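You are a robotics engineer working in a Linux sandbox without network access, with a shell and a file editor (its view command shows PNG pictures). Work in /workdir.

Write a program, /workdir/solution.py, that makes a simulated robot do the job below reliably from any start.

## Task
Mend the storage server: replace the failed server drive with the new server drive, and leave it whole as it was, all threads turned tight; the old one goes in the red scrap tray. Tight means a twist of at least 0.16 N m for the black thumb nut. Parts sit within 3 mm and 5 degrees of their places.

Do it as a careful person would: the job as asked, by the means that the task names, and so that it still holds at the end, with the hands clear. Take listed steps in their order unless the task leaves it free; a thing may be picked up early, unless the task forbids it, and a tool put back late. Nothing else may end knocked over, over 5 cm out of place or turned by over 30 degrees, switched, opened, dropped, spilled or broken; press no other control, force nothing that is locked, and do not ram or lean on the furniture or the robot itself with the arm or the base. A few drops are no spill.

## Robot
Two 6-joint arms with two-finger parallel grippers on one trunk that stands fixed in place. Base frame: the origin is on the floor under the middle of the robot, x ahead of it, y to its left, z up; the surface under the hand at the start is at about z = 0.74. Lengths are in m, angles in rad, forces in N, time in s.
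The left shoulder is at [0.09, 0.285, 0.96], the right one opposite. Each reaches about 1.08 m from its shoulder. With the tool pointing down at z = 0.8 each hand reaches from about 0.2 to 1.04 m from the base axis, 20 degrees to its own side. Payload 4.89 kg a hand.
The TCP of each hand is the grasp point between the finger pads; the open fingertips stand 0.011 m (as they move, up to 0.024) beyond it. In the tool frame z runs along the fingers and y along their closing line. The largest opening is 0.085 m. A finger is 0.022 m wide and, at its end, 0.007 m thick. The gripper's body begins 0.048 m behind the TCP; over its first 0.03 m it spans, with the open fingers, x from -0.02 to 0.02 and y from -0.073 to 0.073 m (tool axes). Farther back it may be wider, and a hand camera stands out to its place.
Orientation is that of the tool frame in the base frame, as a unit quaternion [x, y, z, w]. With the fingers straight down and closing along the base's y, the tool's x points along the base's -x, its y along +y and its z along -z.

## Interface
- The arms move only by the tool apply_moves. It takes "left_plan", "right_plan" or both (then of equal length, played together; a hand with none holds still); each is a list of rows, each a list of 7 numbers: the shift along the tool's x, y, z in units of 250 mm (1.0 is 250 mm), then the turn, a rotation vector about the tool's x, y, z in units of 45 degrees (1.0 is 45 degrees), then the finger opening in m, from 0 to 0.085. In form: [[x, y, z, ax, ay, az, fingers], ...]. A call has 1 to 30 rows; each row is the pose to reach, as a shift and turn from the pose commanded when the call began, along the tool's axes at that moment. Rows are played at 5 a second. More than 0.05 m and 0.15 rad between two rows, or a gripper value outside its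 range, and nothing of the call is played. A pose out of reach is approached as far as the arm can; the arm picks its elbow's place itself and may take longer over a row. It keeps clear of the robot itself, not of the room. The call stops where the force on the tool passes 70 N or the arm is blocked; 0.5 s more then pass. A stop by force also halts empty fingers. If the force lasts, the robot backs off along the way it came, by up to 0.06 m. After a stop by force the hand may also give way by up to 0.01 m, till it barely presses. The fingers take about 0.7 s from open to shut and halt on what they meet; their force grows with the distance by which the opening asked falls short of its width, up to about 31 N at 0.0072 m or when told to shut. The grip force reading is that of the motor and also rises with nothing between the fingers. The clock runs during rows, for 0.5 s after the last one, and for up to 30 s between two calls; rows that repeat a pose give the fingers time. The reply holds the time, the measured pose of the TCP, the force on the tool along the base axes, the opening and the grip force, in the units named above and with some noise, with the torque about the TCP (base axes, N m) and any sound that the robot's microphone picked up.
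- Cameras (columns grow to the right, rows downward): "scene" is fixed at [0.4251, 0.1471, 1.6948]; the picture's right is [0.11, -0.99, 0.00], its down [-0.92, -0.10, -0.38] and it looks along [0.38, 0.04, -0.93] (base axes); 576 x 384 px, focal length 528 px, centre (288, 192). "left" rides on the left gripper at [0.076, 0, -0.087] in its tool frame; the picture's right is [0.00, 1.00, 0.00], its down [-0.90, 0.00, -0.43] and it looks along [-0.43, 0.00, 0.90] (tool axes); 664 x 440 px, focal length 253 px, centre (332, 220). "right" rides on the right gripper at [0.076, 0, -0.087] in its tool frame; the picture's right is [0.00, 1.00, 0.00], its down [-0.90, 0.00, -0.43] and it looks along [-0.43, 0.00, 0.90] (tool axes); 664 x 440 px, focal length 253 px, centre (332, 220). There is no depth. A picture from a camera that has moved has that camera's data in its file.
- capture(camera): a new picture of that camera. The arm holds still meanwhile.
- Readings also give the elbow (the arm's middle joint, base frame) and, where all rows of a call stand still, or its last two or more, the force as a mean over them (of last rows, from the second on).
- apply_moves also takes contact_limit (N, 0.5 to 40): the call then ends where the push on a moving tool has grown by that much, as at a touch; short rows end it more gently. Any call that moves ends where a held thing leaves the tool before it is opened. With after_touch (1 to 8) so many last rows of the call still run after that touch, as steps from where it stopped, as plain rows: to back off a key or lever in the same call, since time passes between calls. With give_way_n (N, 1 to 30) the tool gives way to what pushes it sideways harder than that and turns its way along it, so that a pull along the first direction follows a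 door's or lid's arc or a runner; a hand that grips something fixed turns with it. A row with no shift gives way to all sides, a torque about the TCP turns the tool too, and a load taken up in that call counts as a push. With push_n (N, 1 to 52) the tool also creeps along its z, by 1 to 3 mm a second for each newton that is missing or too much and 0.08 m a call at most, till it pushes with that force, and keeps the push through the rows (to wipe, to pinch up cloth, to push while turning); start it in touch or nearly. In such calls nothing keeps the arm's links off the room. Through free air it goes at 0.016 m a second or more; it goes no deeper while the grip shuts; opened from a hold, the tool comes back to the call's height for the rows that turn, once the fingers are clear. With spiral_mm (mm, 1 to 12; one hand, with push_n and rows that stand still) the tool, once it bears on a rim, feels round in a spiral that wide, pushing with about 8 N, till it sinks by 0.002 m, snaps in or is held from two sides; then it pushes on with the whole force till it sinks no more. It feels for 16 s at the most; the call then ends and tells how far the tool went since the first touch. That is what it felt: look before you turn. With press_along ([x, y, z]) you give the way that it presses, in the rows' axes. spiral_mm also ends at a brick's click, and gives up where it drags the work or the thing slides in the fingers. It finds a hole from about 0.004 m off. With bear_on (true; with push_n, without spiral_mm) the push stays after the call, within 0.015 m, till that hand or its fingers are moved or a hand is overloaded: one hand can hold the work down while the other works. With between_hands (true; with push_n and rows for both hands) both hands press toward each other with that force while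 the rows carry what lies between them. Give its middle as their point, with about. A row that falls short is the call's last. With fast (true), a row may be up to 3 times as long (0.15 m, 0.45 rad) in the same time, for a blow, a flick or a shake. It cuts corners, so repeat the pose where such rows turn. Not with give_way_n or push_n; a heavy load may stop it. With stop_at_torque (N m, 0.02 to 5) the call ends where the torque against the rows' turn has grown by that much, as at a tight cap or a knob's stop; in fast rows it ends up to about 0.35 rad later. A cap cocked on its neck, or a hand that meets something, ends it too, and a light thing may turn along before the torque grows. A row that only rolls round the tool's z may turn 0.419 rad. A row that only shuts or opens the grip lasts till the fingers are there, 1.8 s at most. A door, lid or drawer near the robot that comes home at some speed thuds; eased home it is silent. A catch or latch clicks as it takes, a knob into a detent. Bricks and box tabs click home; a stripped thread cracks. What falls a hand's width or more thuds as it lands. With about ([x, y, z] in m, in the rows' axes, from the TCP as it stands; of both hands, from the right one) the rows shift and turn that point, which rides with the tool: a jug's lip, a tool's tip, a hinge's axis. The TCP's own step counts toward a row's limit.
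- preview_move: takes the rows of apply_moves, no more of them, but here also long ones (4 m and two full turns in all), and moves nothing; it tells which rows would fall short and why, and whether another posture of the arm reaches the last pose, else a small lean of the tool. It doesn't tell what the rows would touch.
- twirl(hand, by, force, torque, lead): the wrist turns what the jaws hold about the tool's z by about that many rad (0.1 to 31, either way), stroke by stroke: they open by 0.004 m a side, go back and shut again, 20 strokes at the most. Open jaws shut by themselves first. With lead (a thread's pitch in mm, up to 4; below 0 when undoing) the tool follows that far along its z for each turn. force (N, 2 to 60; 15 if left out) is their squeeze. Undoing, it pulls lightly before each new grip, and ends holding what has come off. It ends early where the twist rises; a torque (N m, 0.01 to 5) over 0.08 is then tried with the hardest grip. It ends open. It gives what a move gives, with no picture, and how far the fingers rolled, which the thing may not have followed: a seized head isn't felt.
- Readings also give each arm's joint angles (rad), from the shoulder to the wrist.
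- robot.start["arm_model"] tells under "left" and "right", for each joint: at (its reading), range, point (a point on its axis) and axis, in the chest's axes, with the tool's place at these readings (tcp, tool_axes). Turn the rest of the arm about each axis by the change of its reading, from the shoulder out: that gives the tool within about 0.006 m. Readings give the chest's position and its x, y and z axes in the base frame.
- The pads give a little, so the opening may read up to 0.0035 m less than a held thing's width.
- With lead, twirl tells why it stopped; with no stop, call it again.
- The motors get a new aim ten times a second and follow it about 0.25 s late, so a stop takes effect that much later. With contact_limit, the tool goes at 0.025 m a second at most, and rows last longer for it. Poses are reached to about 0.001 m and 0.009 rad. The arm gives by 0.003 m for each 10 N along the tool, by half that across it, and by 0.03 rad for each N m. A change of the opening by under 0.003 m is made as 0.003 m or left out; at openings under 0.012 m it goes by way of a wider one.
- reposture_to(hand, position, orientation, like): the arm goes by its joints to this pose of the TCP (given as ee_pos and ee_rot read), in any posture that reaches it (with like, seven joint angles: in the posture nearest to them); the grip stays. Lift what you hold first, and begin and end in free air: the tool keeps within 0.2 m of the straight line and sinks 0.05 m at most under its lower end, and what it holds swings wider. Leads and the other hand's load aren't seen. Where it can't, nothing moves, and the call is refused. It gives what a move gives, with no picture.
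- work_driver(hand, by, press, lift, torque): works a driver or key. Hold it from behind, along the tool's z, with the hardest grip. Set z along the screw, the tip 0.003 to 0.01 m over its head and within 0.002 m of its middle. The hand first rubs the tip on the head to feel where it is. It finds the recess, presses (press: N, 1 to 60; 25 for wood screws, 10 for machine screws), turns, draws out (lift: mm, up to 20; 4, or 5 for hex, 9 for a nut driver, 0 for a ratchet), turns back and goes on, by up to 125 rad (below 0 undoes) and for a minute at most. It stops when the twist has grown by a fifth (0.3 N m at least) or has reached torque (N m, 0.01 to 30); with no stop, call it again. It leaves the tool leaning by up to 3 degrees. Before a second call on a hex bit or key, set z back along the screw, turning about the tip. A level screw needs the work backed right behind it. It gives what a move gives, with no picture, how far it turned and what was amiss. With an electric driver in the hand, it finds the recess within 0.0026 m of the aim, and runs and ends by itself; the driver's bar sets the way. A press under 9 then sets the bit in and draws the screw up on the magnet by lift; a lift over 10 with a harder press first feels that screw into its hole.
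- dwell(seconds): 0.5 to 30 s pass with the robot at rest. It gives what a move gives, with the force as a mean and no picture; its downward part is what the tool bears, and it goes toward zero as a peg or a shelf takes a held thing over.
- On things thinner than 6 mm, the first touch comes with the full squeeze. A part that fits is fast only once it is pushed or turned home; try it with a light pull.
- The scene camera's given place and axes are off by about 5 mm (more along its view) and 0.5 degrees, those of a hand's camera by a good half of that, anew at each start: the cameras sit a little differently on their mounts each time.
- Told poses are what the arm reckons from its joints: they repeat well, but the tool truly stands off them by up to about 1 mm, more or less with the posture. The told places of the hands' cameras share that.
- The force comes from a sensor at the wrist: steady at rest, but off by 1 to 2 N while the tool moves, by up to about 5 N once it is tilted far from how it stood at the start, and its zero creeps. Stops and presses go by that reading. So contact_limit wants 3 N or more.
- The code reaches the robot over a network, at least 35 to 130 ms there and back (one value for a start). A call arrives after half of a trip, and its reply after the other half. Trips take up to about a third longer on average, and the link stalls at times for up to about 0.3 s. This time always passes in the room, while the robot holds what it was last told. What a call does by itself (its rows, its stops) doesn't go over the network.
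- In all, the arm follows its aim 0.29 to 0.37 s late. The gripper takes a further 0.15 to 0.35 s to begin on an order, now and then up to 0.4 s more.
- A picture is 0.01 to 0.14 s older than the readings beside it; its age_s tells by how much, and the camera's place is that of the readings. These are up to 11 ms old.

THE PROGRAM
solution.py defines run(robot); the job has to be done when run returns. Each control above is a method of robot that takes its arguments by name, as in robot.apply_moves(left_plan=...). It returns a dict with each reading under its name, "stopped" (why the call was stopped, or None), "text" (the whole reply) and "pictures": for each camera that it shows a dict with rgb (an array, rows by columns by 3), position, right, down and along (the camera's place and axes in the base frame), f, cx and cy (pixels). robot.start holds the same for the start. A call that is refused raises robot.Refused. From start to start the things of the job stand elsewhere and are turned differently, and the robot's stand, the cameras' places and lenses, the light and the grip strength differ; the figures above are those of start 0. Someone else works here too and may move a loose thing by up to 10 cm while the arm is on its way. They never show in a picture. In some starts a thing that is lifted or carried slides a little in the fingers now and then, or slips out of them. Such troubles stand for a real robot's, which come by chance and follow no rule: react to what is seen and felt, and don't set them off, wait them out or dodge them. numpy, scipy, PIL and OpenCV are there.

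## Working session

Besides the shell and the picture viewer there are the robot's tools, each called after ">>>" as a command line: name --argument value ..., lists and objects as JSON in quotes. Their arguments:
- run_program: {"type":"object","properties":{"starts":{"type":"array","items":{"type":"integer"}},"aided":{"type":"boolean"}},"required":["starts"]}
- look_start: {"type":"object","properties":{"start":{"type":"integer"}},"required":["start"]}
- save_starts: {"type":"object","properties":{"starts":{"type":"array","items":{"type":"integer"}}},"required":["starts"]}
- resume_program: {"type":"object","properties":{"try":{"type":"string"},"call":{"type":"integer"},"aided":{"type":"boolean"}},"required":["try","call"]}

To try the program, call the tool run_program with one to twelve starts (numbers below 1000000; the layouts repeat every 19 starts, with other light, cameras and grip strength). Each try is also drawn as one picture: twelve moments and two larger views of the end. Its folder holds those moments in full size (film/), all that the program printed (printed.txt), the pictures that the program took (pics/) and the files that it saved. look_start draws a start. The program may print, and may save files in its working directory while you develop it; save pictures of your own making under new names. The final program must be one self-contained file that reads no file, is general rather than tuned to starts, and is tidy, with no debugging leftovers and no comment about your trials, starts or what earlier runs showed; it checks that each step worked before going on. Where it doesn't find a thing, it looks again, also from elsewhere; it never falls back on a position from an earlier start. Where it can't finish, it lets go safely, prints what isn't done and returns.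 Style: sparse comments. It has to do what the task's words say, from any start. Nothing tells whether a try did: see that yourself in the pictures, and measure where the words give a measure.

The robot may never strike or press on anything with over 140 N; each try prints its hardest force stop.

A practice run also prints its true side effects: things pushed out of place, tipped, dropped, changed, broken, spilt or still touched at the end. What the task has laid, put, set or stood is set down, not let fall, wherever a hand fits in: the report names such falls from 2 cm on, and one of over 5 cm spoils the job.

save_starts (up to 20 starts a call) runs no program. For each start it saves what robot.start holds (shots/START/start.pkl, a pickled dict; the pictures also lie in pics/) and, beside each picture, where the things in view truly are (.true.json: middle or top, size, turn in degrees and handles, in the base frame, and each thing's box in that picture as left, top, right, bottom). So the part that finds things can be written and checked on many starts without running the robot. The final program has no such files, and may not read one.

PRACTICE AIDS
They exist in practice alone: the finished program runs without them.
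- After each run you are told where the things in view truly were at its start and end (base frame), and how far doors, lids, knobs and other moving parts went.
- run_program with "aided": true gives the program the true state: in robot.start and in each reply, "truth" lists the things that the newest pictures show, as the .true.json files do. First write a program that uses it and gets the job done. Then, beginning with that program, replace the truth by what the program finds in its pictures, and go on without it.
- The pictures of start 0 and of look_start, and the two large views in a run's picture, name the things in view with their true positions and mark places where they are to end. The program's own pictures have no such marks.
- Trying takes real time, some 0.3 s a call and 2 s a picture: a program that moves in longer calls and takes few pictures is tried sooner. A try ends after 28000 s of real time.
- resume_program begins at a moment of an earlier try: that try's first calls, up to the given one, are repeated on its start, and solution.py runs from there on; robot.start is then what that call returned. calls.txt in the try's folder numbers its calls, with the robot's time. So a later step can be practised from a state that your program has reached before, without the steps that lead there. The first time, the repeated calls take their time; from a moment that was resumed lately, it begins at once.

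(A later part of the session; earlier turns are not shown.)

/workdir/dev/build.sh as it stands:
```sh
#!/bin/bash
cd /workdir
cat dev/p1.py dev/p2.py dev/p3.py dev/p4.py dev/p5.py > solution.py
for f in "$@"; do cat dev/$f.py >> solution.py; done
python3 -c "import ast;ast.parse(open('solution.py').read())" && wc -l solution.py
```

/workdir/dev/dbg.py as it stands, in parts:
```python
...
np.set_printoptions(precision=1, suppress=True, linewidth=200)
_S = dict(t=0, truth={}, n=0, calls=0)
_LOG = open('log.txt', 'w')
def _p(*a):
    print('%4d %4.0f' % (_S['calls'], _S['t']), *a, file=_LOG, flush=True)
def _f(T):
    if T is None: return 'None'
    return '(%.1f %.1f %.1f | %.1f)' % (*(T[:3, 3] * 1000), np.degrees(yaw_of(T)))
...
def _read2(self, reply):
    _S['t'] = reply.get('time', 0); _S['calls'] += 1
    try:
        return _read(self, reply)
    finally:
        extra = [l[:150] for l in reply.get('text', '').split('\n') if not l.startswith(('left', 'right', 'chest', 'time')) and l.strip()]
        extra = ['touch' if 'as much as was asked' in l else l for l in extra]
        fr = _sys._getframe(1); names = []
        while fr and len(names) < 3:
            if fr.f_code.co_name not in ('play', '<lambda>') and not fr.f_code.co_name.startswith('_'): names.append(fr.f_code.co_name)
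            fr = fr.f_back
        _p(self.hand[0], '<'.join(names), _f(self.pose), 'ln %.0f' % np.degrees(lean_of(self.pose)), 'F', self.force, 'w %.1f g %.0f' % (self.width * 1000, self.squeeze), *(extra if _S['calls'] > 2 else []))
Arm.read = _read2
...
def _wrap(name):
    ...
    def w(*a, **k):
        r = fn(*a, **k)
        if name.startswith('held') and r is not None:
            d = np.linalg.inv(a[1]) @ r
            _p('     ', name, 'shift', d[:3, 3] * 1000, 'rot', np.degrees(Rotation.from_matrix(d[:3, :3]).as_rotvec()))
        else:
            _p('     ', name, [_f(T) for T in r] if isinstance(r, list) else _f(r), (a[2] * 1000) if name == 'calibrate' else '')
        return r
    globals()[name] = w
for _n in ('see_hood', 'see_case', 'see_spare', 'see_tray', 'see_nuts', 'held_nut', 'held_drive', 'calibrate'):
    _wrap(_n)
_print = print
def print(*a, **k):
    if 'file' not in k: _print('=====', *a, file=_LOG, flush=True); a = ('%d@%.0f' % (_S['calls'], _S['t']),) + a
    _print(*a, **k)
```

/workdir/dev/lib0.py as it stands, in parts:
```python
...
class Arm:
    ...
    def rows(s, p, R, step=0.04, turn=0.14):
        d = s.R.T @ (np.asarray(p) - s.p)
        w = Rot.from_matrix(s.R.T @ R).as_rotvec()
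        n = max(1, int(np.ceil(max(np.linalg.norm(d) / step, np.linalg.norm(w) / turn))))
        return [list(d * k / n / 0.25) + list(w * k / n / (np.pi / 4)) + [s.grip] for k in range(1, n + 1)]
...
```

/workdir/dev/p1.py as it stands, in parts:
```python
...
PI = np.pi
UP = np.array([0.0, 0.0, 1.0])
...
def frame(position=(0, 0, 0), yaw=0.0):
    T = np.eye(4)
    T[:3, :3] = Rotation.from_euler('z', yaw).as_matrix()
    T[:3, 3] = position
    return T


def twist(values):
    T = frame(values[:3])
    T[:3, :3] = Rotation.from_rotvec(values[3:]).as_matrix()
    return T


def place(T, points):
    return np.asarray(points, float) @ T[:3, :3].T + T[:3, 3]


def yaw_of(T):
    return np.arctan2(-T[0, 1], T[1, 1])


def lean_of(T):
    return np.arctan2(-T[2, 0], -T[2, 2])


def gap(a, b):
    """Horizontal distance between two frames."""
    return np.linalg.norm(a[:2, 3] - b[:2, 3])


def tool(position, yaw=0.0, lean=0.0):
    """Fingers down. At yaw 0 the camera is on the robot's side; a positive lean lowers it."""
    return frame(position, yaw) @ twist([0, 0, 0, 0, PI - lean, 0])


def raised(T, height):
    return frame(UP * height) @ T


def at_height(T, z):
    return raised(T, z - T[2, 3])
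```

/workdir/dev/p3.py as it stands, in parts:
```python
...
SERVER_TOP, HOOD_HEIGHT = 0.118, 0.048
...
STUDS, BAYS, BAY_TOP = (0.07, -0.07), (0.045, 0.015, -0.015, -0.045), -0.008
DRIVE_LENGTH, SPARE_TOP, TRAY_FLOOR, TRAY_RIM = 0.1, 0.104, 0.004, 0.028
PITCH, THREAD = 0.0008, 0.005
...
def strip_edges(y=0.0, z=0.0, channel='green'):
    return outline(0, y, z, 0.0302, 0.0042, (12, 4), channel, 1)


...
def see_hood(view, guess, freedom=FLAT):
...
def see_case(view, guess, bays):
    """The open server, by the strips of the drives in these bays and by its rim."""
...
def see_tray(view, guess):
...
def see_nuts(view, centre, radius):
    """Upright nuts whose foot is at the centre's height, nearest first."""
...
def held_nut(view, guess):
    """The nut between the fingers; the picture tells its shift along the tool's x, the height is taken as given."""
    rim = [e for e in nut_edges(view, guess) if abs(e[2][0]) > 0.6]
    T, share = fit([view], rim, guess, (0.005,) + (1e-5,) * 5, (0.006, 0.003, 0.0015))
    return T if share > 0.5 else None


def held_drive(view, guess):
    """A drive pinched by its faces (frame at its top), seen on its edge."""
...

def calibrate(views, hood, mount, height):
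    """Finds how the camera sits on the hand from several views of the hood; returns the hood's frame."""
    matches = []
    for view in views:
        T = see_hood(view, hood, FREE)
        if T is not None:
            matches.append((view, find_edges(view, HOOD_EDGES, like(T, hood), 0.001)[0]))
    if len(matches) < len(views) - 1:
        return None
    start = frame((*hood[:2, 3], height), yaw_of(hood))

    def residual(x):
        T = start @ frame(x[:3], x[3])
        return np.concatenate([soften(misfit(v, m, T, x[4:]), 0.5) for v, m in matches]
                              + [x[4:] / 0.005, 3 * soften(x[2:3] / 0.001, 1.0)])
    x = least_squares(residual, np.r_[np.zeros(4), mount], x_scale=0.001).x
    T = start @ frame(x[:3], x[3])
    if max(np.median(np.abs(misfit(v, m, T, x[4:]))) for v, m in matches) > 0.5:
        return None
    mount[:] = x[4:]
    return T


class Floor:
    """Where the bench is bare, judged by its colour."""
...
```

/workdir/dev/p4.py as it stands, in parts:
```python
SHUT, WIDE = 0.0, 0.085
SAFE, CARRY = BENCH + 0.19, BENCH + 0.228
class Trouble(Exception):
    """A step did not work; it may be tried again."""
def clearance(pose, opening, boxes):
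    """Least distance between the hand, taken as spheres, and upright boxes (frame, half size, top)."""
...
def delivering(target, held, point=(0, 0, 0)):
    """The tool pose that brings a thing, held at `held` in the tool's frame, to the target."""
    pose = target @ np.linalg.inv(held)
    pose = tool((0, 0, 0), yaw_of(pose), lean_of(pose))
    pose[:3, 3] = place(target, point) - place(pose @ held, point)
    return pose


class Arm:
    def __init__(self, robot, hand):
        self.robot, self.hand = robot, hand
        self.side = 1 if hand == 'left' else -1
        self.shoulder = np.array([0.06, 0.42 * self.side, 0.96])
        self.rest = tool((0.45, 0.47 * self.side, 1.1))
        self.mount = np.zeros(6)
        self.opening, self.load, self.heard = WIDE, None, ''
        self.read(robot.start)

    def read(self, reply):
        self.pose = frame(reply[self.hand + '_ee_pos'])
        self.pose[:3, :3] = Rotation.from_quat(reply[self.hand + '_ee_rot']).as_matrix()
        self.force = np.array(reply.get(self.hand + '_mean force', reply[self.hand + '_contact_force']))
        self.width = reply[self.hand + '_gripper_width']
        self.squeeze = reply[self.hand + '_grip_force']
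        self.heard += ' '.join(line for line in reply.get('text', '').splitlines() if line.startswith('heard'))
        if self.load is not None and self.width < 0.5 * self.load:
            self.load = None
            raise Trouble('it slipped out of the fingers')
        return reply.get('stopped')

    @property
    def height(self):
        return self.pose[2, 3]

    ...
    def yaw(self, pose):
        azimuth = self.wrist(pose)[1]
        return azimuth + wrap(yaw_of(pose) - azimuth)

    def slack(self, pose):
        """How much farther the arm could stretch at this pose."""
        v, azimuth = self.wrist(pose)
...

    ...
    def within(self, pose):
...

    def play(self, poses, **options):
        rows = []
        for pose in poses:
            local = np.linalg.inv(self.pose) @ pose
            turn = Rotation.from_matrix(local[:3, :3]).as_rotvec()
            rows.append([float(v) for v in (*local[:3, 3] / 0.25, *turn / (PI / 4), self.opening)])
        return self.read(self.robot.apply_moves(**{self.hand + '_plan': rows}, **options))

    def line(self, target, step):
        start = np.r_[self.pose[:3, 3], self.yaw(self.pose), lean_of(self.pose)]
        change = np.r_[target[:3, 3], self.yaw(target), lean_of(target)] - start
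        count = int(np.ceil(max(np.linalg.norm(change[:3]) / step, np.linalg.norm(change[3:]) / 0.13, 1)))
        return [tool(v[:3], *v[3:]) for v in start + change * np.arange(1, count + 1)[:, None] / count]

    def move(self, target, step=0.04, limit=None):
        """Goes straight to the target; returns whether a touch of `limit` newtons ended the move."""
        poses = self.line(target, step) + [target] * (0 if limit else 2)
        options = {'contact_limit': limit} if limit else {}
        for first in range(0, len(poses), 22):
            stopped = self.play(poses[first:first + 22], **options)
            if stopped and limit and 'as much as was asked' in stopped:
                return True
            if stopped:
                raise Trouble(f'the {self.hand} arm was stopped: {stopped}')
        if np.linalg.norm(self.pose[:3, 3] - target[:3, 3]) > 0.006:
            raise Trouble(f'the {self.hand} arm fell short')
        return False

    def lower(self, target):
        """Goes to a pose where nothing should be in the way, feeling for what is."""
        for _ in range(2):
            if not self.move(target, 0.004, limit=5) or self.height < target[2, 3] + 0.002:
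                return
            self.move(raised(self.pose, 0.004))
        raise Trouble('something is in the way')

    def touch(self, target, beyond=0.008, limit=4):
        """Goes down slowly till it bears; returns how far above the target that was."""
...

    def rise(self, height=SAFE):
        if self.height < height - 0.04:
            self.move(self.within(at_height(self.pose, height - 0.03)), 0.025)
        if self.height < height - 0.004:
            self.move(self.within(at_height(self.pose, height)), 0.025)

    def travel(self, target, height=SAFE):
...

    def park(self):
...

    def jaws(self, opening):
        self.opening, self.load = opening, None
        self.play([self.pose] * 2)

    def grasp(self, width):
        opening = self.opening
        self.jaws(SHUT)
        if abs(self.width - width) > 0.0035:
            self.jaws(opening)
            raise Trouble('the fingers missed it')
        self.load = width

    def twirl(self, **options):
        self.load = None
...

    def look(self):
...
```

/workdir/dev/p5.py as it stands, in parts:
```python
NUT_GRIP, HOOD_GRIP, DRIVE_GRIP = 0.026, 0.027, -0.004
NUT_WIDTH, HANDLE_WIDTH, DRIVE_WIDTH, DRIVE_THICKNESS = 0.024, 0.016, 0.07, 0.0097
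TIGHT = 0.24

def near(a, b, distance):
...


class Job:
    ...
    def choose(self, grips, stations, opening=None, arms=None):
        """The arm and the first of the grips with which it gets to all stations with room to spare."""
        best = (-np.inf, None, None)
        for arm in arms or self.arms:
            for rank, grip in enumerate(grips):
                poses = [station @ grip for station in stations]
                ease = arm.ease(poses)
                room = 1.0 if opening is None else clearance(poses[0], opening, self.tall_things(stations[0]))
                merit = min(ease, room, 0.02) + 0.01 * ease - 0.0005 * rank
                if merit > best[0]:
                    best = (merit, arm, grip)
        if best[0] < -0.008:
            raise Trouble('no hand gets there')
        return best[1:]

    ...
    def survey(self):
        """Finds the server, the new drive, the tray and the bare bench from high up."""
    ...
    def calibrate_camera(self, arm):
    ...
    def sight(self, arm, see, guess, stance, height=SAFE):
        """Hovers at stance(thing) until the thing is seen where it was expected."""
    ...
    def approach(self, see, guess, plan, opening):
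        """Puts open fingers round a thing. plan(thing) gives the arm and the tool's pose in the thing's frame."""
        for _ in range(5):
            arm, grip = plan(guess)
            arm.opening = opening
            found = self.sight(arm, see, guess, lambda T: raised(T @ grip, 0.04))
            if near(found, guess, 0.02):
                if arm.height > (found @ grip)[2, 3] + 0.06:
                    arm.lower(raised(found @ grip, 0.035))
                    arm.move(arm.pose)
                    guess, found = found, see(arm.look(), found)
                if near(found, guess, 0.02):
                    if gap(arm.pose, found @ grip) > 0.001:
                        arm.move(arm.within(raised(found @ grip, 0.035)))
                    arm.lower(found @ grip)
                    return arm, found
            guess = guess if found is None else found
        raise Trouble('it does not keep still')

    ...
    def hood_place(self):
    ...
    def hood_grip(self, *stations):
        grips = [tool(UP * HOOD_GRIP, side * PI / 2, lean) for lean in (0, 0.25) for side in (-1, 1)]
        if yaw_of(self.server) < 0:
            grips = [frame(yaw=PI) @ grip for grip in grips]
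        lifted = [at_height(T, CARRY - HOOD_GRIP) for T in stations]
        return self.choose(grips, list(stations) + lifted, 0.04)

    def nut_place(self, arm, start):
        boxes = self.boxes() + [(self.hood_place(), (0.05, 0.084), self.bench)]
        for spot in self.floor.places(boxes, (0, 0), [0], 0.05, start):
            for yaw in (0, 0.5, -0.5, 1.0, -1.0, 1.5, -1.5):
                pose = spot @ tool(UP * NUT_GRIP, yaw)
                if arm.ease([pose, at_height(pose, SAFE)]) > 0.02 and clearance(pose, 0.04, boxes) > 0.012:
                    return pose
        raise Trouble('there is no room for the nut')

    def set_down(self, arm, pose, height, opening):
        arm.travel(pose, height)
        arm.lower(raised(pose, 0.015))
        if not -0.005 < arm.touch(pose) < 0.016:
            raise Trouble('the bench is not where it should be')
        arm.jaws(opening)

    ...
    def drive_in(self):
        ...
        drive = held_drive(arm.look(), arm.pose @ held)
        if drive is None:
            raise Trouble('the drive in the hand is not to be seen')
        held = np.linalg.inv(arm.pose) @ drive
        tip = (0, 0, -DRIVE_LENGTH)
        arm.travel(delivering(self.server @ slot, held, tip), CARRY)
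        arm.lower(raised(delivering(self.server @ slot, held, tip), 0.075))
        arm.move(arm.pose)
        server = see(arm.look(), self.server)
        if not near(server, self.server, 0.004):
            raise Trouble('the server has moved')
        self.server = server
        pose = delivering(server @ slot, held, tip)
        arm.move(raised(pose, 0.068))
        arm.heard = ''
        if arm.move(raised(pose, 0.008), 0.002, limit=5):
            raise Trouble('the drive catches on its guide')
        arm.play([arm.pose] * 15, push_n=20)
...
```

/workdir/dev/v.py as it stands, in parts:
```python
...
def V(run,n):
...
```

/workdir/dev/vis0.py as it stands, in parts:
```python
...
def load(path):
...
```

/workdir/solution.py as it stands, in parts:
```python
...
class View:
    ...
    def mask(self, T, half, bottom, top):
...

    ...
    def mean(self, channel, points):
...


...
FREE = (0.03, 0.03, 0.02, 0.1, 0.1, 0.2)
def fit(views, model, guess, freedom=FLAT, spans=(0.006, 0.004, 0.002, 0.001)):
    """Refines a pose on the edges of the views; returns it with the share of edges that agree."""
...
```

>>> resume_program --try "011_start0" --call 32

```text
start 0: the program ran to its end; ended at 107 s after 30 calls; force stops 0; side effects: none; picture: runs/014_start0/film.png
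truly, at the start (base frame, m): storage server middle [0.828, 0.116, 0.804], turned -95.0 degrees; server hood middle [0.828, 0.116, 0.844], turned -95.0 degrees; server drive middle [0.632, 0.178, 0.794], turned -101.0 degrees; black thumb nut middle [0.834, 0.186, 0.867], turned -95.0 degrees; black thumb nut middle [0.822, 0.047, 0.867], turned -95.0 degrees; red scrap tray top [0.79, -0.073, 0.744], turned -90.0 degrees; tall thumb nut middle [0.708, 0.383, 0.763], turned 90.0 degrees; tall thumb nut middle [0.753, 0.383, 0.763], turned 90.0 degrees; blue heat sink middle [0.662, 0.413, 0.752], turned -82.0 degrees; gold heat sink middle [0.654, 0.487, 0.756], turned -94.0 degrees; socket frame middle [0.594, 0.407, 0.751], turned -90.0 degrees; processor middle [0.592, 0.489, 0.755], turned 0.0 degrees; cooler fan middle [0.72, 0.479, 0.751], turned -95.0 degrees; cooler tray middle [0.71, 0.443, 0.748], turned -90.0 degrees; tall thumb nut middle [0.798, 0.383, 0.763], turned 90.0 degrees; tall thumb nut middle [0.843, 0.383, 0.763], turned 90.0 degrees
truly, at the end (base frame, m): storage server middle [0.828, 0.116, 0.804], turned -95.0 degrees; server hood middle [0.828, 0.116, 0.844], turned -95.0 degrees; server drive middle [0.632, 0.178, 0.794], turned -101.0 degrees; black thumb nut middle [0.834, 0.186, 0.867], turned -95.0 degrees; black thumb nut middle [0.822, 0.047, 0.867], turned -95.0 degrees; red scrap tray top [0.79, -0.073, 0.744], turned -90.0 degrees; drive holder middle [0.632, 0.178, 0.757], turned -101.0 degrees; server leaflet middle [1.027, 0.15, 0.873], turned -89.0 degrees; tall thumb nut middle [0.798, 0.383, 0.763], turned 90.0 degrees; tall thumb nut middle [0.753, 0.383, 0.763], turned 90.0 degrees; tall thumb nut middle [0.843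, 0.383, 0.763], turned 90.0 degrees; tall thumb nut middle [0.708, 0.383, 0.763], turned 90.0 degrees; red scrap tray middle [0.79, -0.073, 0.754], turned -90.0 degrees; blue heat sink middle [0.662, 0.413, 0.752], turned -82.0 degrees; cooler tray middle [0.71, 0.443, 0.748], turned -90.0 degrees; mouse box middle [0.608, -0.459, 0.758], turned 3.0 degrees
truly, parts that move: brown carton left bottom flap turns from 90 (shut) to 0 (open) degrees: 0 at the start, 0 to 0 on the way, 0 at the end; brown carton front bottom flap turns from 90 (shut) to 0 (open) degrees: 0 at the start, 0 to 0 on the way, 0 at the end; brown carton left wall turns from 90 (shut) to 0 (open) degrees: 2 at the start, 2 to 2 on the way, 2 at the end
7@70   0.0   0.1   1.0 |-0.4  0.3;   0.0   0.1   0.9 |-0.3  0.3; down  -0.2   0.2   0.6 |-0.3  0.3;  -0.2   0.2   0.8 |-0.3  0.3; x+1  -0.4   0.5   0.8 |-0.3  0.3; y+1  -0.4  -0.5   0.9 |-0.4  0.3;
13@80  -0.1  -0.3   0.2 |-0.4  0.0;  -0.1  -0.3   0.2 |-0.4  0.0; down  -0.1  -0.2   0.4 |-0.4  0.0;  -0.1  -0.2   0.4 |-0.4  0.0; x+1  -0.1   0.0   0.5 |-0.4  0.0; y+1  -0.0  -0.2   0.6 |-0.4  0.0;
19@90  -0.3  -0.0   0.2 |-0.4  0.1;  -0.3   0.1   0.2 |-0.4  0.1; down  -0.1  -0.1   0.4 |-0.4  0.1;  -0.2  -0.0   0.5 |-0.4  0.1; x+1   0.2   0.1   0.7 |-0.4  0.1; y+1  -0.1   0.3   0.6 |-0.4  0.1;
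25@98  -0.1  -0.1   0.7 |-0.4  0.0;  -0.1  -0.1   0.6 |-0.4  0.0; down  -0.3   0.0   0.3 |-0.4  0.0;  -0.3   0.0   0.4 |-0.4  0.0; x+1  -0.4   0.2   0.5 |-0.4  0.0; y+1  -0.6   0.2   0.6 |-0.4  0.0;
31@107  -0.1   0.2   0.4 |-0.4  0.1;  -0.0   0.2   0.3 |-0.4  0.1; down   0.1  -0.0   0.8 |-0.4  0.1;   0.1  -0.0   1.0 |-0.4  0.1; x+1   0.1   0.2  -0.1 |-0.4  0.1; y+1  -0.2  -0.0   0.2 |-0.4  0.2;
```

```bash
cd /workdir
python3 - <<'E'
s=open('dev/p4.py').read()
s=s.replace("""        self.opening, self.load, self.heard = WIDE, None, ''
""","""        self.opening, self.load, self.held, self.heard = WIDE, None, None, ''
""")
s=s.replace("""        self.force = np.array(""","""        self.aim = self.pose
        self.force = np.array(""")
s=s.replace("""            local = np.linalg.inv(self.pose) @ pose
            turn = Rotation.from_matrix(local[:3, :3]).as_rotvec()
            rows.append([float(v) for v in (*local[:3, 3] / 0.25, *turn / (PI / 4), self.opening)])
        return self.read(self.robot.apply_moves(**{self.hand + '_plan': rows}, **options))
""","""            step = untwist(np.linalg.inv(self.aim) @ pose)
            rows.append([float(v) for v in (*step[:3] / 0.25, *step[3:] / (PI / 4), self.opening)])
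        stopped = self.read(self.robot.apply_moves(**{self.hand + '_plan': rows}, **options))
        # Rows count from the commanded pose, of which the reading is only a rough measure.
        error = untwist(np.linalg.inv(poses[-1]) @ self.pose)
        if not stopped and 'push_n' not in options and np.linalg.norm(error[:3]) < 0.003:
            self.aim = poses[-1] @ twist(0.3 * error)
        return stopped
""")
s=s.replace("start = np.r_[self.pose[:3, 3], self.yaw(self.pose), lean_of(self.pose)]","start = np.r_[self.aim[:3, 3], self.yaw(self.aim), lean_of(self.aim)]")
s=s.replace("""        for first in range(0, len(poses), 22):
            stopped = self.play(poses[first:first + 22], **options)
""","""        for part in np.array_split(poses, np.ceil(len(poses) / 22)):
            stopped = self.play(part, **options)
""")
s=s.replace("self.move(raised(self.pose, 0.004))","self.move(raised(self.aim, 0.004))")
s=s.replace("""        if self.height < height - 0.04:
            self.move(self.within(at_height(self.pose, height - 0.03)), 0.025)
        if self.height < height - 0.004:
            self.move(self.within(at_height(self.pose, height)), 0.025)
""","""        if self.height < height - 0.04 and self.slack(at_height(self.aim, height)) < 0.008:
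            self.move(self.within(at_height(self.aim, height - 0.03)), 0.025)
        if self.height < height - 0.004:
            self.move(self.within(at_height(self.aim, height)), 0.025)
""")
s=s.replace("self.play([self.pose] * 2)","self.play([self.aim] * 2)")
s=s.replace("""    def grasp(self, width):
        opening = self.opening
""","""    def grasp(self, width, thing):
        opening = self.opening
""").replace("""        self.load = width

""","""        self.load, self.held = width, np.linalg.inv(self.pose) @ thing

""")
s=s.replace("""    def lower(self, target):""","""    def align(self, target):
        for _ in range(3):
            self.move(target)
            if gap(self.pose, target) < 0.0005:
                return

    def lower(self, target):""")
s=s.replace("""        self.load = None
        stopped = self.read(self.robot.twirl(hand=self.hand, force=30, **options))
        self.opening = SHUT if self.squeeze > 5 else self.width
        return stopped or ''
""","""        self.load = None
        stopped = self.read(self.robot.twirl(hand=self.hand, force=30, **options)) or ''
        self.opening = SHUT if self.squeeze > 5 else self.width
        if 'passed its limit' in stopped or 'blocked' in stopped:
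            raise Trouble('the hand jammed on the nut')
        return stopped
""")
open('dev/p4.py','w').write(s)
s=open('dev/p1.py').read()
s=s.replace('''def place(T, points):''','''def untwist(T):
    return np.r_[T[:3, 3], Rotation.from_matrix(T[:3, :3]).as_rotvec()]


def place(T, points):''')
open('dev/p1.py','w').write(s)

s=open('dev/p5.py').read()
i=s.index("    def set_down(self")
s=s[:i]+'''    def set_down(self, arm, pose, height):
        arm.travel(pose, height)
        arm.lower(raised(pose, 0.015))
        if not -0.005 < arm.touch(pose) < 0.016:
            raise Trouble('the bench is not where it should be')
        arm.jaws(AJAR)

    def holding(self):
        return next((arm for arm in self.arms if arm.load is not None), None)

    # The nuts

    def stud_grip(self, server, stud, arms=None):
        grips = [tool((0, stud, NUT_GRIP), yaw - yaw_of(server)) for yaw in (0, 0.8, -0.8)]
        return self.choose(grips, [server, raised(server, 0.03)], arms=arms)

    def unscrew(self, stud):
        arm, self.server = self.approach(see_hood, self.server, lambda T: self.stud_grip(T, stud), AJAR)
        for _ in range(6):
            if 'come off' in arm.twirl(by=-31, lead=-PITCH * 1000):
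                break
        else:
            raise Trouble('the nut does not come off')
        arm.load = NUT_WIDTH
        if arm.move(raised(arm.aim, 0.012), 0.002, limit=6):
            arm.jaws(AJAR)
            raise Trouble('the nut is still on its thread')
        return arm

    def nut_off(self, stud):
        arm = self.holding() or self.unscrew(stud)
        pose = self.nut_place(arm, arm.pose[:3, 3])
        self.set_down(arm, pose, SAFE)
        self.nuts.append(frame((*pose[:2, 3], self.bench)))

    def see_nut(self, view, guess):
        for radius in (0.01, 0.13):
            for nut in see_nuts(view, guess[:3, 3], radius):
                if gap(nut, self.server) > 0.06:
                    return nut
        return None

    def pick_nut(self, stud):
        seat = frame(place(self.server, (0, stud, 0.03)))
        grips = [tool(UP * NUT_GRIP, yaw) for yaw in (0, 0.5, -0.5, 1.0, -1.0, 1.5, -1.5)]
        arm, nut = self.approach(self.see_nut, min(self.nuts, key=lambda T: gap(T, seat)),
                                 lambda T: self.choose(grips, [T, seat], AJAR), AJAR)
        arm.grasp(NUT_WIDTH, nut)
        self.nuts.pop(int(np.argmin([gap(T, nut) for T in self.nuts])))
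        return arm

    def seat_nut(self, stud):
        arm = self.holding() or self.pick_nut(stud)
        grip = self.stud_grip(self.server, stud, [arm])[1]
        self.server = self.sight(arm, see_hood, self.server, lambda T: raised(T @ grip, 0.045))
        arm.move(raised(self.server @ grip, 0.025))
        view = arm.look()
        nut = held_nut(view, frame(arm.pose[:3, 3] - NUT_GRIP * UP, yaw_of(arm.pose)))
        server = see_hood(view, self.server)
        if nut is None or not near(server, self.server, 0.003):
            raise Trouble('the nut or the hood is not to be seen')
        pose = delivering(frame(place(server, (0, stud, THREAD)), yaw_of(nut)), np.linalg.inv(arm.pose) @ nut)
        arm.align(raised(pose, 0.012))
        if arm.touch(pose, 0.004) > 0.002:
            raise Trouble('the nut is not on the stud')
        return arm

    def nut_on(self, stud):
        arm = self.seat_nut(stud)
        start = arm.height
        for _ in range(6):
            if 'torque' in arm.twirl(by=31, lead=PITCH * 1000, torque=TIGHT):
                break
        else:
            raise Trouble('the nut does not get tight')
        if start - arm.height < 0.7 * THREAD:
            raise Trouble('the nut is tight too early')
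        arm.jaws(AJAR)

    # The hood

    def hood_off(self):
        arm = self.holding()
        if arm is None:
            self.survey()
            spot = self.hood_place()
            arm, self.server = self.approach(see_hood, self.server, lambda T: self.hood_grip(T, spot), AJAR)
            arm.grasp(HANDLE_WIDTH, self.server)
            if arm.move(raised(arm.aim, 0.02), 0.002, limit=12):
                arm.jaws(AJAR)
                raise Trouble('the hood sticks')
        spot = self.hood_place()
        self.set_down(arm, delivering(spot, arm.held), CARRY)
        self.hood = spot

    def see_open_server(self, view, guess):
        return see_case(view, guess, BAYS)

    def hood_on(self):
        arm = self.holding()
        if arm is None:
            arm, self.hood = self.approach(see_hood, self.hood, lambda T: self.hood_grip(T, self.server), AJAR)
            arm.grasp(HANDLE_WIDTH, self.hood)

        def see(view, guess):
            view.mask(view.tool @ arm.held, (0.055, 0.09), -HOOD_HEIGHT, 0.003)
            return self.see_open_server(view, guess)
        aside = frame((-0.13, 0, 0))
        self.server = self.sight(arm, see, self.server, lambda T: delivering(T @ aside, arm.held), CARRY)
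        arm.travel(delivering(self.server, arm.held), CARRY)
        for height in (0.04, 0.016):
            hood = see_hood(arm.look(), arm.pose @ arm.held, (0.003, 0.01, 0.01, 0.1, 0.01, 0.01))
            if hood is None:
                raise Trouble('the hood in the hand is not to be seen')
            arm.held = np.linalg.inv(arm.pose) @ hood
            pose = delivering(self.server, arm.held)
            arm.move(arm.within(at_height(pose, arm.height)))
            arm.lower(raised(pose, height))
            arm.align(raised(pose, height))
        if arm.touch(pose, 0.005, 5) > 0.003:
            raise Trouble('the hood does not go on')
        arm.jaws(AJAR)
        arm.travel(pose)
        hood = see_hood(arm.look(), self.server, FREE)
        self.hood = None

    # The drives

    def find_failed_drive(self):
        arm, grip = self.choose([tool(UP * 0.07, 0, 0.2)], [self.server])
        arm.opening = WIDE
        self.server = self.sight(arm, self.see_open_server, self.server, lambda T: T @ grip)
        view = arm.look()
        redness = []
        for bay in BAYS:
            points = place(self.server, [(x, bay, BAY_TOP) for x in np.linspace(-0.028, 0.028, 29)])
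            redness.append(view.mean('red', points) - view.mean('green', points))
        if np.sum(np.array(redness) > 0) != 1:
            raise Trouble('no single drive is marked red')
        self.bay = BAYS[int(np.nanargmax(redness))]

    def laying(self, tray, arms):
        """The arm, and the tool's pose when the failed drive has been laid flat in the tray."""
        grips = []
        for skew in (0, 0.12, -0.12):
            for turn, lean in ((0, 0.5), (PI, -0.5)):
                for heading in (0, PI):
                    pinch = frame((0, 0, TRAY_FLOOR - TRAY_RIM + 0.016), heading) @ frame((-0.04, 0, 0), skew)
                    grips.append(pinch @ tool((0, 0, 0), turn, lean) @ frame((0, 0, -0.009)))
        return self.choose(grips, [tray, raised(tray, 0.1)], 0.08, arms)

    def pull_drive(self):
        def plan(server):
            arms = []
            for arm in self.arms:
                try:
                    arms.append(self.laying(self.tray, [arm])[0])
                except Trouble:
                    pass
            grips = [tool((0, self.bay, BAY_TOP + DRIVE_GRIP), side * PI / 2) for side in (-1, 1)]
            return self.choose(grips[::-1] if yaw_of(server) < 0 else grips, [server, raised(server, 0.09)], arms=arms)
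        arm, self.server = self.approach(self.see_open_server, self.server, plan, WIDE)
        arm.grasp(DRIVE_WIDTH, self.server @ frame((0, self.bay, BAY_TOP)))
        arm.heard = ''
        arm.move(raised(arm.aim, 0.012), 0.001)
        arm.move(raised(arm.aim, 0.065), 0.01)
        return arm

    def drive_out(self):
        arm = self.holding() or self.pull_drive()

        def see(view, guess):
            view.mask(view.tool @ arm.held, (0.038, 0.008), -DRIVE_LENGTH - 0.01, 0)
            return see_tray(view, guess)
        self.tray = self.sight(arm, see, self.tray, lambda T: tool(T[:3, 3] + (0.04, 0, 0)), CARRY)
        end = self.tray @ self.laying(self.tray, [arm])[1]
        ahead = end[:3, 2] * (1, 1, 0) / np.linalg.norm(end[:2, 2])
        floor = self.bench + TRAY_FLOOR
        length = DRIVE_LENGTH - 0.013
        tip = place(end, (0, 0, 0.009)) + length * ahead

        def pivoted(angle):
            pinch = tip - length * np.cos(angle) * ahead
            pinch[2] = floor + length * np.sin(angle) + 0.005 * np.cos(angle)
            return frame(pinch - place(end, (0, 0, 0.009))) @ end
        steep = PI / 2 - abs(lean_of(end))
        arm.travel(pivoted(steep), CARRY)
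        arm.lower(raised(pivoted(steep), 0.02))
        above = arm.touch(pivoted(steep))
        if not -0.006 < above < 0.02:
            raise Trouble('the floor of the tray is not where it should be')
        length += above / np.sin(steep)
        arm.play([pivoted(angle) for angle in np.linspace(steep, np.arcsin(0.01 / length), 24)])
        arm.jaws(0.08)

    def pick_spare(self, slot):
        def plan(spare):
            grips = [tool(UP * 0.002, 0, lean) for lean in (0.2, 0.3, 0.4, 0.5, 0.6, 0)]
            return self.choose(grips, [spare, raised(spare, 0.05), slot, raised(slot, 0.08)], 0.03)
        arm, self.spare = self.approach(see_spare, self.spare, plan, 0.03)
        arm.grasp(DRIVE_THICKNESS, self.spare)
        arm.move(raised(arm.aim, 0.05), 0.008)
        return arm

    def drive_in(self):
        others = [bay for bay in BAYS if bay != self.bay]
        slot = frame((0, self.bay, BAY_TOP))
        arm = self.holding() or self.pick_spare(self.server @ slot)

        def over(server, offset=(0, 0, 0)):
            return delivering(server @ slot @ frame(offset), arm.held, (0, 0, -DRIVE_LENGTH))

        def see(view, guess):
            view.mask(view.tool @ arm.held, (0.04, 0.007), -DRIVE_LENGTH - 0.005, 0.002)
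            return see_case(view, guess, others)
        for offset in ((-0.11, 0, 0), (-0.14, 0.04, 0), (-0.08, 0.12, 0)):
            arm.travel(over(self.server, offset), CARRY)
            drive = held_drive(arm.look(), arm.pose @ arm.held)
            if drive is not None:
                arm.held = np.linalg.inv(arm.pose) @ drive
                break
        else:
            raise Trouble('the drive in the hand is not to be seen')
        self.server = self.sight(arm, see, self.server, over, CARRY)
        arm.move(arm.within(at_height(over(self.server), arm.height)))
        arm.lower(raised(over(self.server), 0.075))
        arm.move(arm.aim)
        view = arm.look()
        top = held_strip(view, arm.pose @ arm.held)
        server = see(view, self.server)
        if not near(server, self.server, 0.004):
            raise Trouble('the server has moved')
        self.server = server
        pose = over(server)
        arm.align(raised(pose, 0.066))
        arm.heard = ''
        if arm.move(raised(pose, 0.008), 0.002, limit=5):
            raise Trouble('the drive catches on its guide')
        arm.play([arm.aim] * 15, push_n=20, press_along=[float(v) for v in -arm.pose[2, :3]])
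        if abs(arm.height - pose[2, 3]) > 0.002:
            raise Trouble('the drive is not home')
        arm.jaws(0.02)

    def steps(self):
        yield 'finding the parts', self.survey
        for arm in self.arms:
            yield f'checking the {arm.hand} camera', lambda: self.calibrate_camera(arm)
        yield 'finding free bench', self.survey
        for stud in STUDS:
            yield 'taking off a nut', lambda: self.nut_off(stud)
        yield 'taking off the hood', self.hood_off
        yield 'finding the failed drive', self.find_failed_drive
        yield 'scrapping the failed drive', self.drive_out
        yield 'fitting the new drive', self.drive_in
        yield 'putting on the hood', self.hood_on
        for stud in STUDS:
            yield 'tightening a nut', lambda: self.nut_on(stud)

    def back_off(self):
        for arm in self.arms:
            if arm.load is None and arm.opening < AJAR:
                arm.jaws(0.03)
            arm.rise()

    def attempt(self, name, step, refused):
        for _ in range(3):
            try:
                self.back_off()
                step()
                return True
            except (Trouble, refused) as trouble:
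                print(f'{name}: {trouble}')
        return False


def run(robot):
    job = Job(robot)
    for name, step in job.steps():
        if not job.attempt(name, step, robot.Refused):
            print('NOT DONE', name)
            return
    for arm in job.arms:
        arm.park()
    print('done')
'''
s=s.replace("TIGHT = 0.24","AJAR, TIGHT = 0.04, 0.24")
s=s.replace("list(stations) + lifted, 0.04)","list(stations) + lifted, AJAR)").replace("clearance(pose, 0.04, boxes)","clearance(pose, AJAR, boxes)")
s=s.replace("""                    arm.move(arm.pose)
                    guess""","""                    arm.move(arm.aim)
                    guess""")
s=s.replace("""                    if gap(arm.pose, found @ grip) > 0.001:
                        arm.move(arm.within(raised(found @ grip, 0.035)))
""","""                    arm.move(arm.within(raised(found @ grip, 0.035)))
""")
s=s.replace("for arm in arms or self.arms:","for arm in self.arms if arms is None else arms:")
s=s.replace("            if arm.load is None and arm.opening < AJAR:\n                arm.jaws(0.03)\n","            if arm.load is None and arm.opening == SHUT:\n                arm.jaws(min(arm.width + 0.015, WIDE))\n")
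open('dev/p5.py','w').write(s)

s=open('dev/p3.py').read()
s=s.replace('''def calibrate(views''','''def held_strip(view, guess):
    T, share = fit([view], strip_edges(), guess, (0.01, 0.0005, 0.005, 1e-5, 0.01, 0.005), (0.008, 0.004, 0.002, 0.001))
    return T if share > 0.6 else None


def calibrate(views''')
open('dev/p3.py','w').write(s)

s=open('dev/dbg.py').read()
s=s.replace("calls=0)","calls=-2, step=0)").replace("_S['calls'] > 2","_S['calls'] > 0").replace("'held_drive', ","'held_drive', 'held_strip', ")
s=s.replace("""            _p('     ', name, [_f(T)""","""            if name == 'see_hood' and r is not None and len(a) > 2:
                d = untwist(np.linalg.inv(a[1]) @ r); _p('      hood shift', d[:3] * 1000, np.degrees(d[3:]))
            _p('     ', name, [_f(T)""")
s=s.replace("""        extra = ['touch' if""","""        extra = [l for l in extra if not l.startswith(('stops so far', 'strokes'))]
        extra = ['touch' if""")
s+='''
_attempt = Job.attempt
def _attempt2(self, name, step, refused):
    _S['step'] += 1
    if _S['step'] < _S.get('from', 0): return True
    if _S['step'] == _S.get('from'):
        st = _pk.loads(__import__('zlib').decompress(__import__('base64').b64decode(_S['state'])))
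        for a, d in zip(self.arms, st.pop('arms')): a.__dict__.update(d)
        fl = st.pop('floor'); self.__dict__.update(st)
        if fl: self.floor = Floor([], fl[0]); self.floor.bare = fl[1]
    st = dict(self.__dict__, arms=[{k: v for k, v in a.__dict__.items() if k != 'robot'} for a in self.arms], floor=self.floor and (self.floor.origin, self.floor.bare))
    _pk.dump((_S['calls'], st), open('state%d.pkl' % _S['step'], 'wb'))
    _print('===== step', _S['step'], name, file=_LOG, flush=True)
    return _attempt(self, name, step, refused)
Job.attempt = _attempt2
'''
open('dev/dbg.py','w').write(s)
open('dev/resume.py','w').write('''import sys,pickle,zlib,base64,subprocess
run,step=sys.argv[1],int(sys.argv[2])
calls,st=pickle.load(open(f'/workdir/runs/{run}/state{step}.pkl','rb'))
open('/workdir/dev/state.py','w').write("\\n_S.update({'from': %d, 'calls': %d, 'state': %r})\\n"%(step,calls-2,base64.b64encode(zlib.compress(pickle.dumps(st)))))
subprocess.run(['/workdir/dev/build.sh','dbg','state']+sys.argv[3:]); print('call',calls)
''')
E
dev/build.sh dbg; python3 -m pyflakes solution.py 2>&1 | head; cat > dev/t8.py <<'E'
exec(open('dev/v.py').read().split("if __name__")[0])
for run,ns in (('011_start9',(29,30,31,32)),('011_start12',(35,36))):
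    for n in ns:
        v=V(run,n); g=v.tool@np.linalg.inv(tool(UP*0.002,0,0.2))
        for fn in (held_drive,held_strip):
            T=fn(v,g); print(run,n,fn.__name__,None if T is None else untwist(np.linalg.inv(g)@T)*np.r_[[1000]*3,[57.3]*3])
        print([ (t['centre'],t['tilt']) for t in v.truth if t['name']=='server drive' and t['centre'][2]>0.85], place(g,(0,0,-0.05))*1000)
E
python3 dev/t8.py
```

```text
1171 solution.py
python3.13: No module named pyflakes
011_start9 29 held_drive [-0.07  0.26  0.06  0.17 -1.87 -0.05]
011_start9 29 held_strip None
[([0.707, -0.057, 0.916], 2)] [706.63 -57.02 916.2 ]
011_start9 30 held_drive None
011_start9 30 held_strip [-2.93  0.    2.58 -0.   -0.07  0.  ]
[([0.791, -0.026, 0.957], 10)] [790.87 -26.34 957.24]
011_start9 31 held_drive [-0.02  0.16  0.02  0.23 -1.9  -0.03]
011_start9 31 held_strip None
[([0.709, -0.058, 0.915], 1)] [708.32 -58.37 915.7 ]
011_start9 32 held_drive [-0.46  0.22  0.37  0.24 -1.66 -0.04]
011_start9 32 held_strip [-2.97 -0.    2.63  0.   -0.07 -0.  ]
[([0.79, -0.025, 0.957], 10)] [789.48 -25.18 957.18]
011_start12 35 held_drive [ 0.51 -0.04 -0.03  0.08 -0.09  0.01]
011_start12 35 held_strip [ 0.27  0.    0.17  0.   -0.   -0.  ]
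[([0.445, -0.038, 0.917], 0)] [444.92 -38.22 916.2 ]
011_start12 36 held_drive None
011_start12 36 held_strip [ 0.13 -0.    0.18  0.   -0.   -0.  ]
[([0.54, -0.074, 0.958], 11)] [539.28 -74.1  957.38]
```

```bash
cd /workdir && python3 - <<'E'
s=open('dev/p3.py').read()
i=s.index('def held_strip'); j=s.index('def calibrate(')
open('dev/p3.py','w').write(s[:i]+s[j:])
s=open('dev/p5.py').read()
s=s.replace("""        view = arm.look()
        top = held_strip(view, arm.pose @ arm.held)
        server = see(view, self.server)
""","""        server = see(arm.look(), self.server)
""")
open('dev/p5.py','w').write(s)
s=open('dev/dbg.py').read().replace("'held_strip', ","")
open('dev/dbg.py','w').write(s)
E
dev/build.sh dbg
```

```text
1164 solution.py
```

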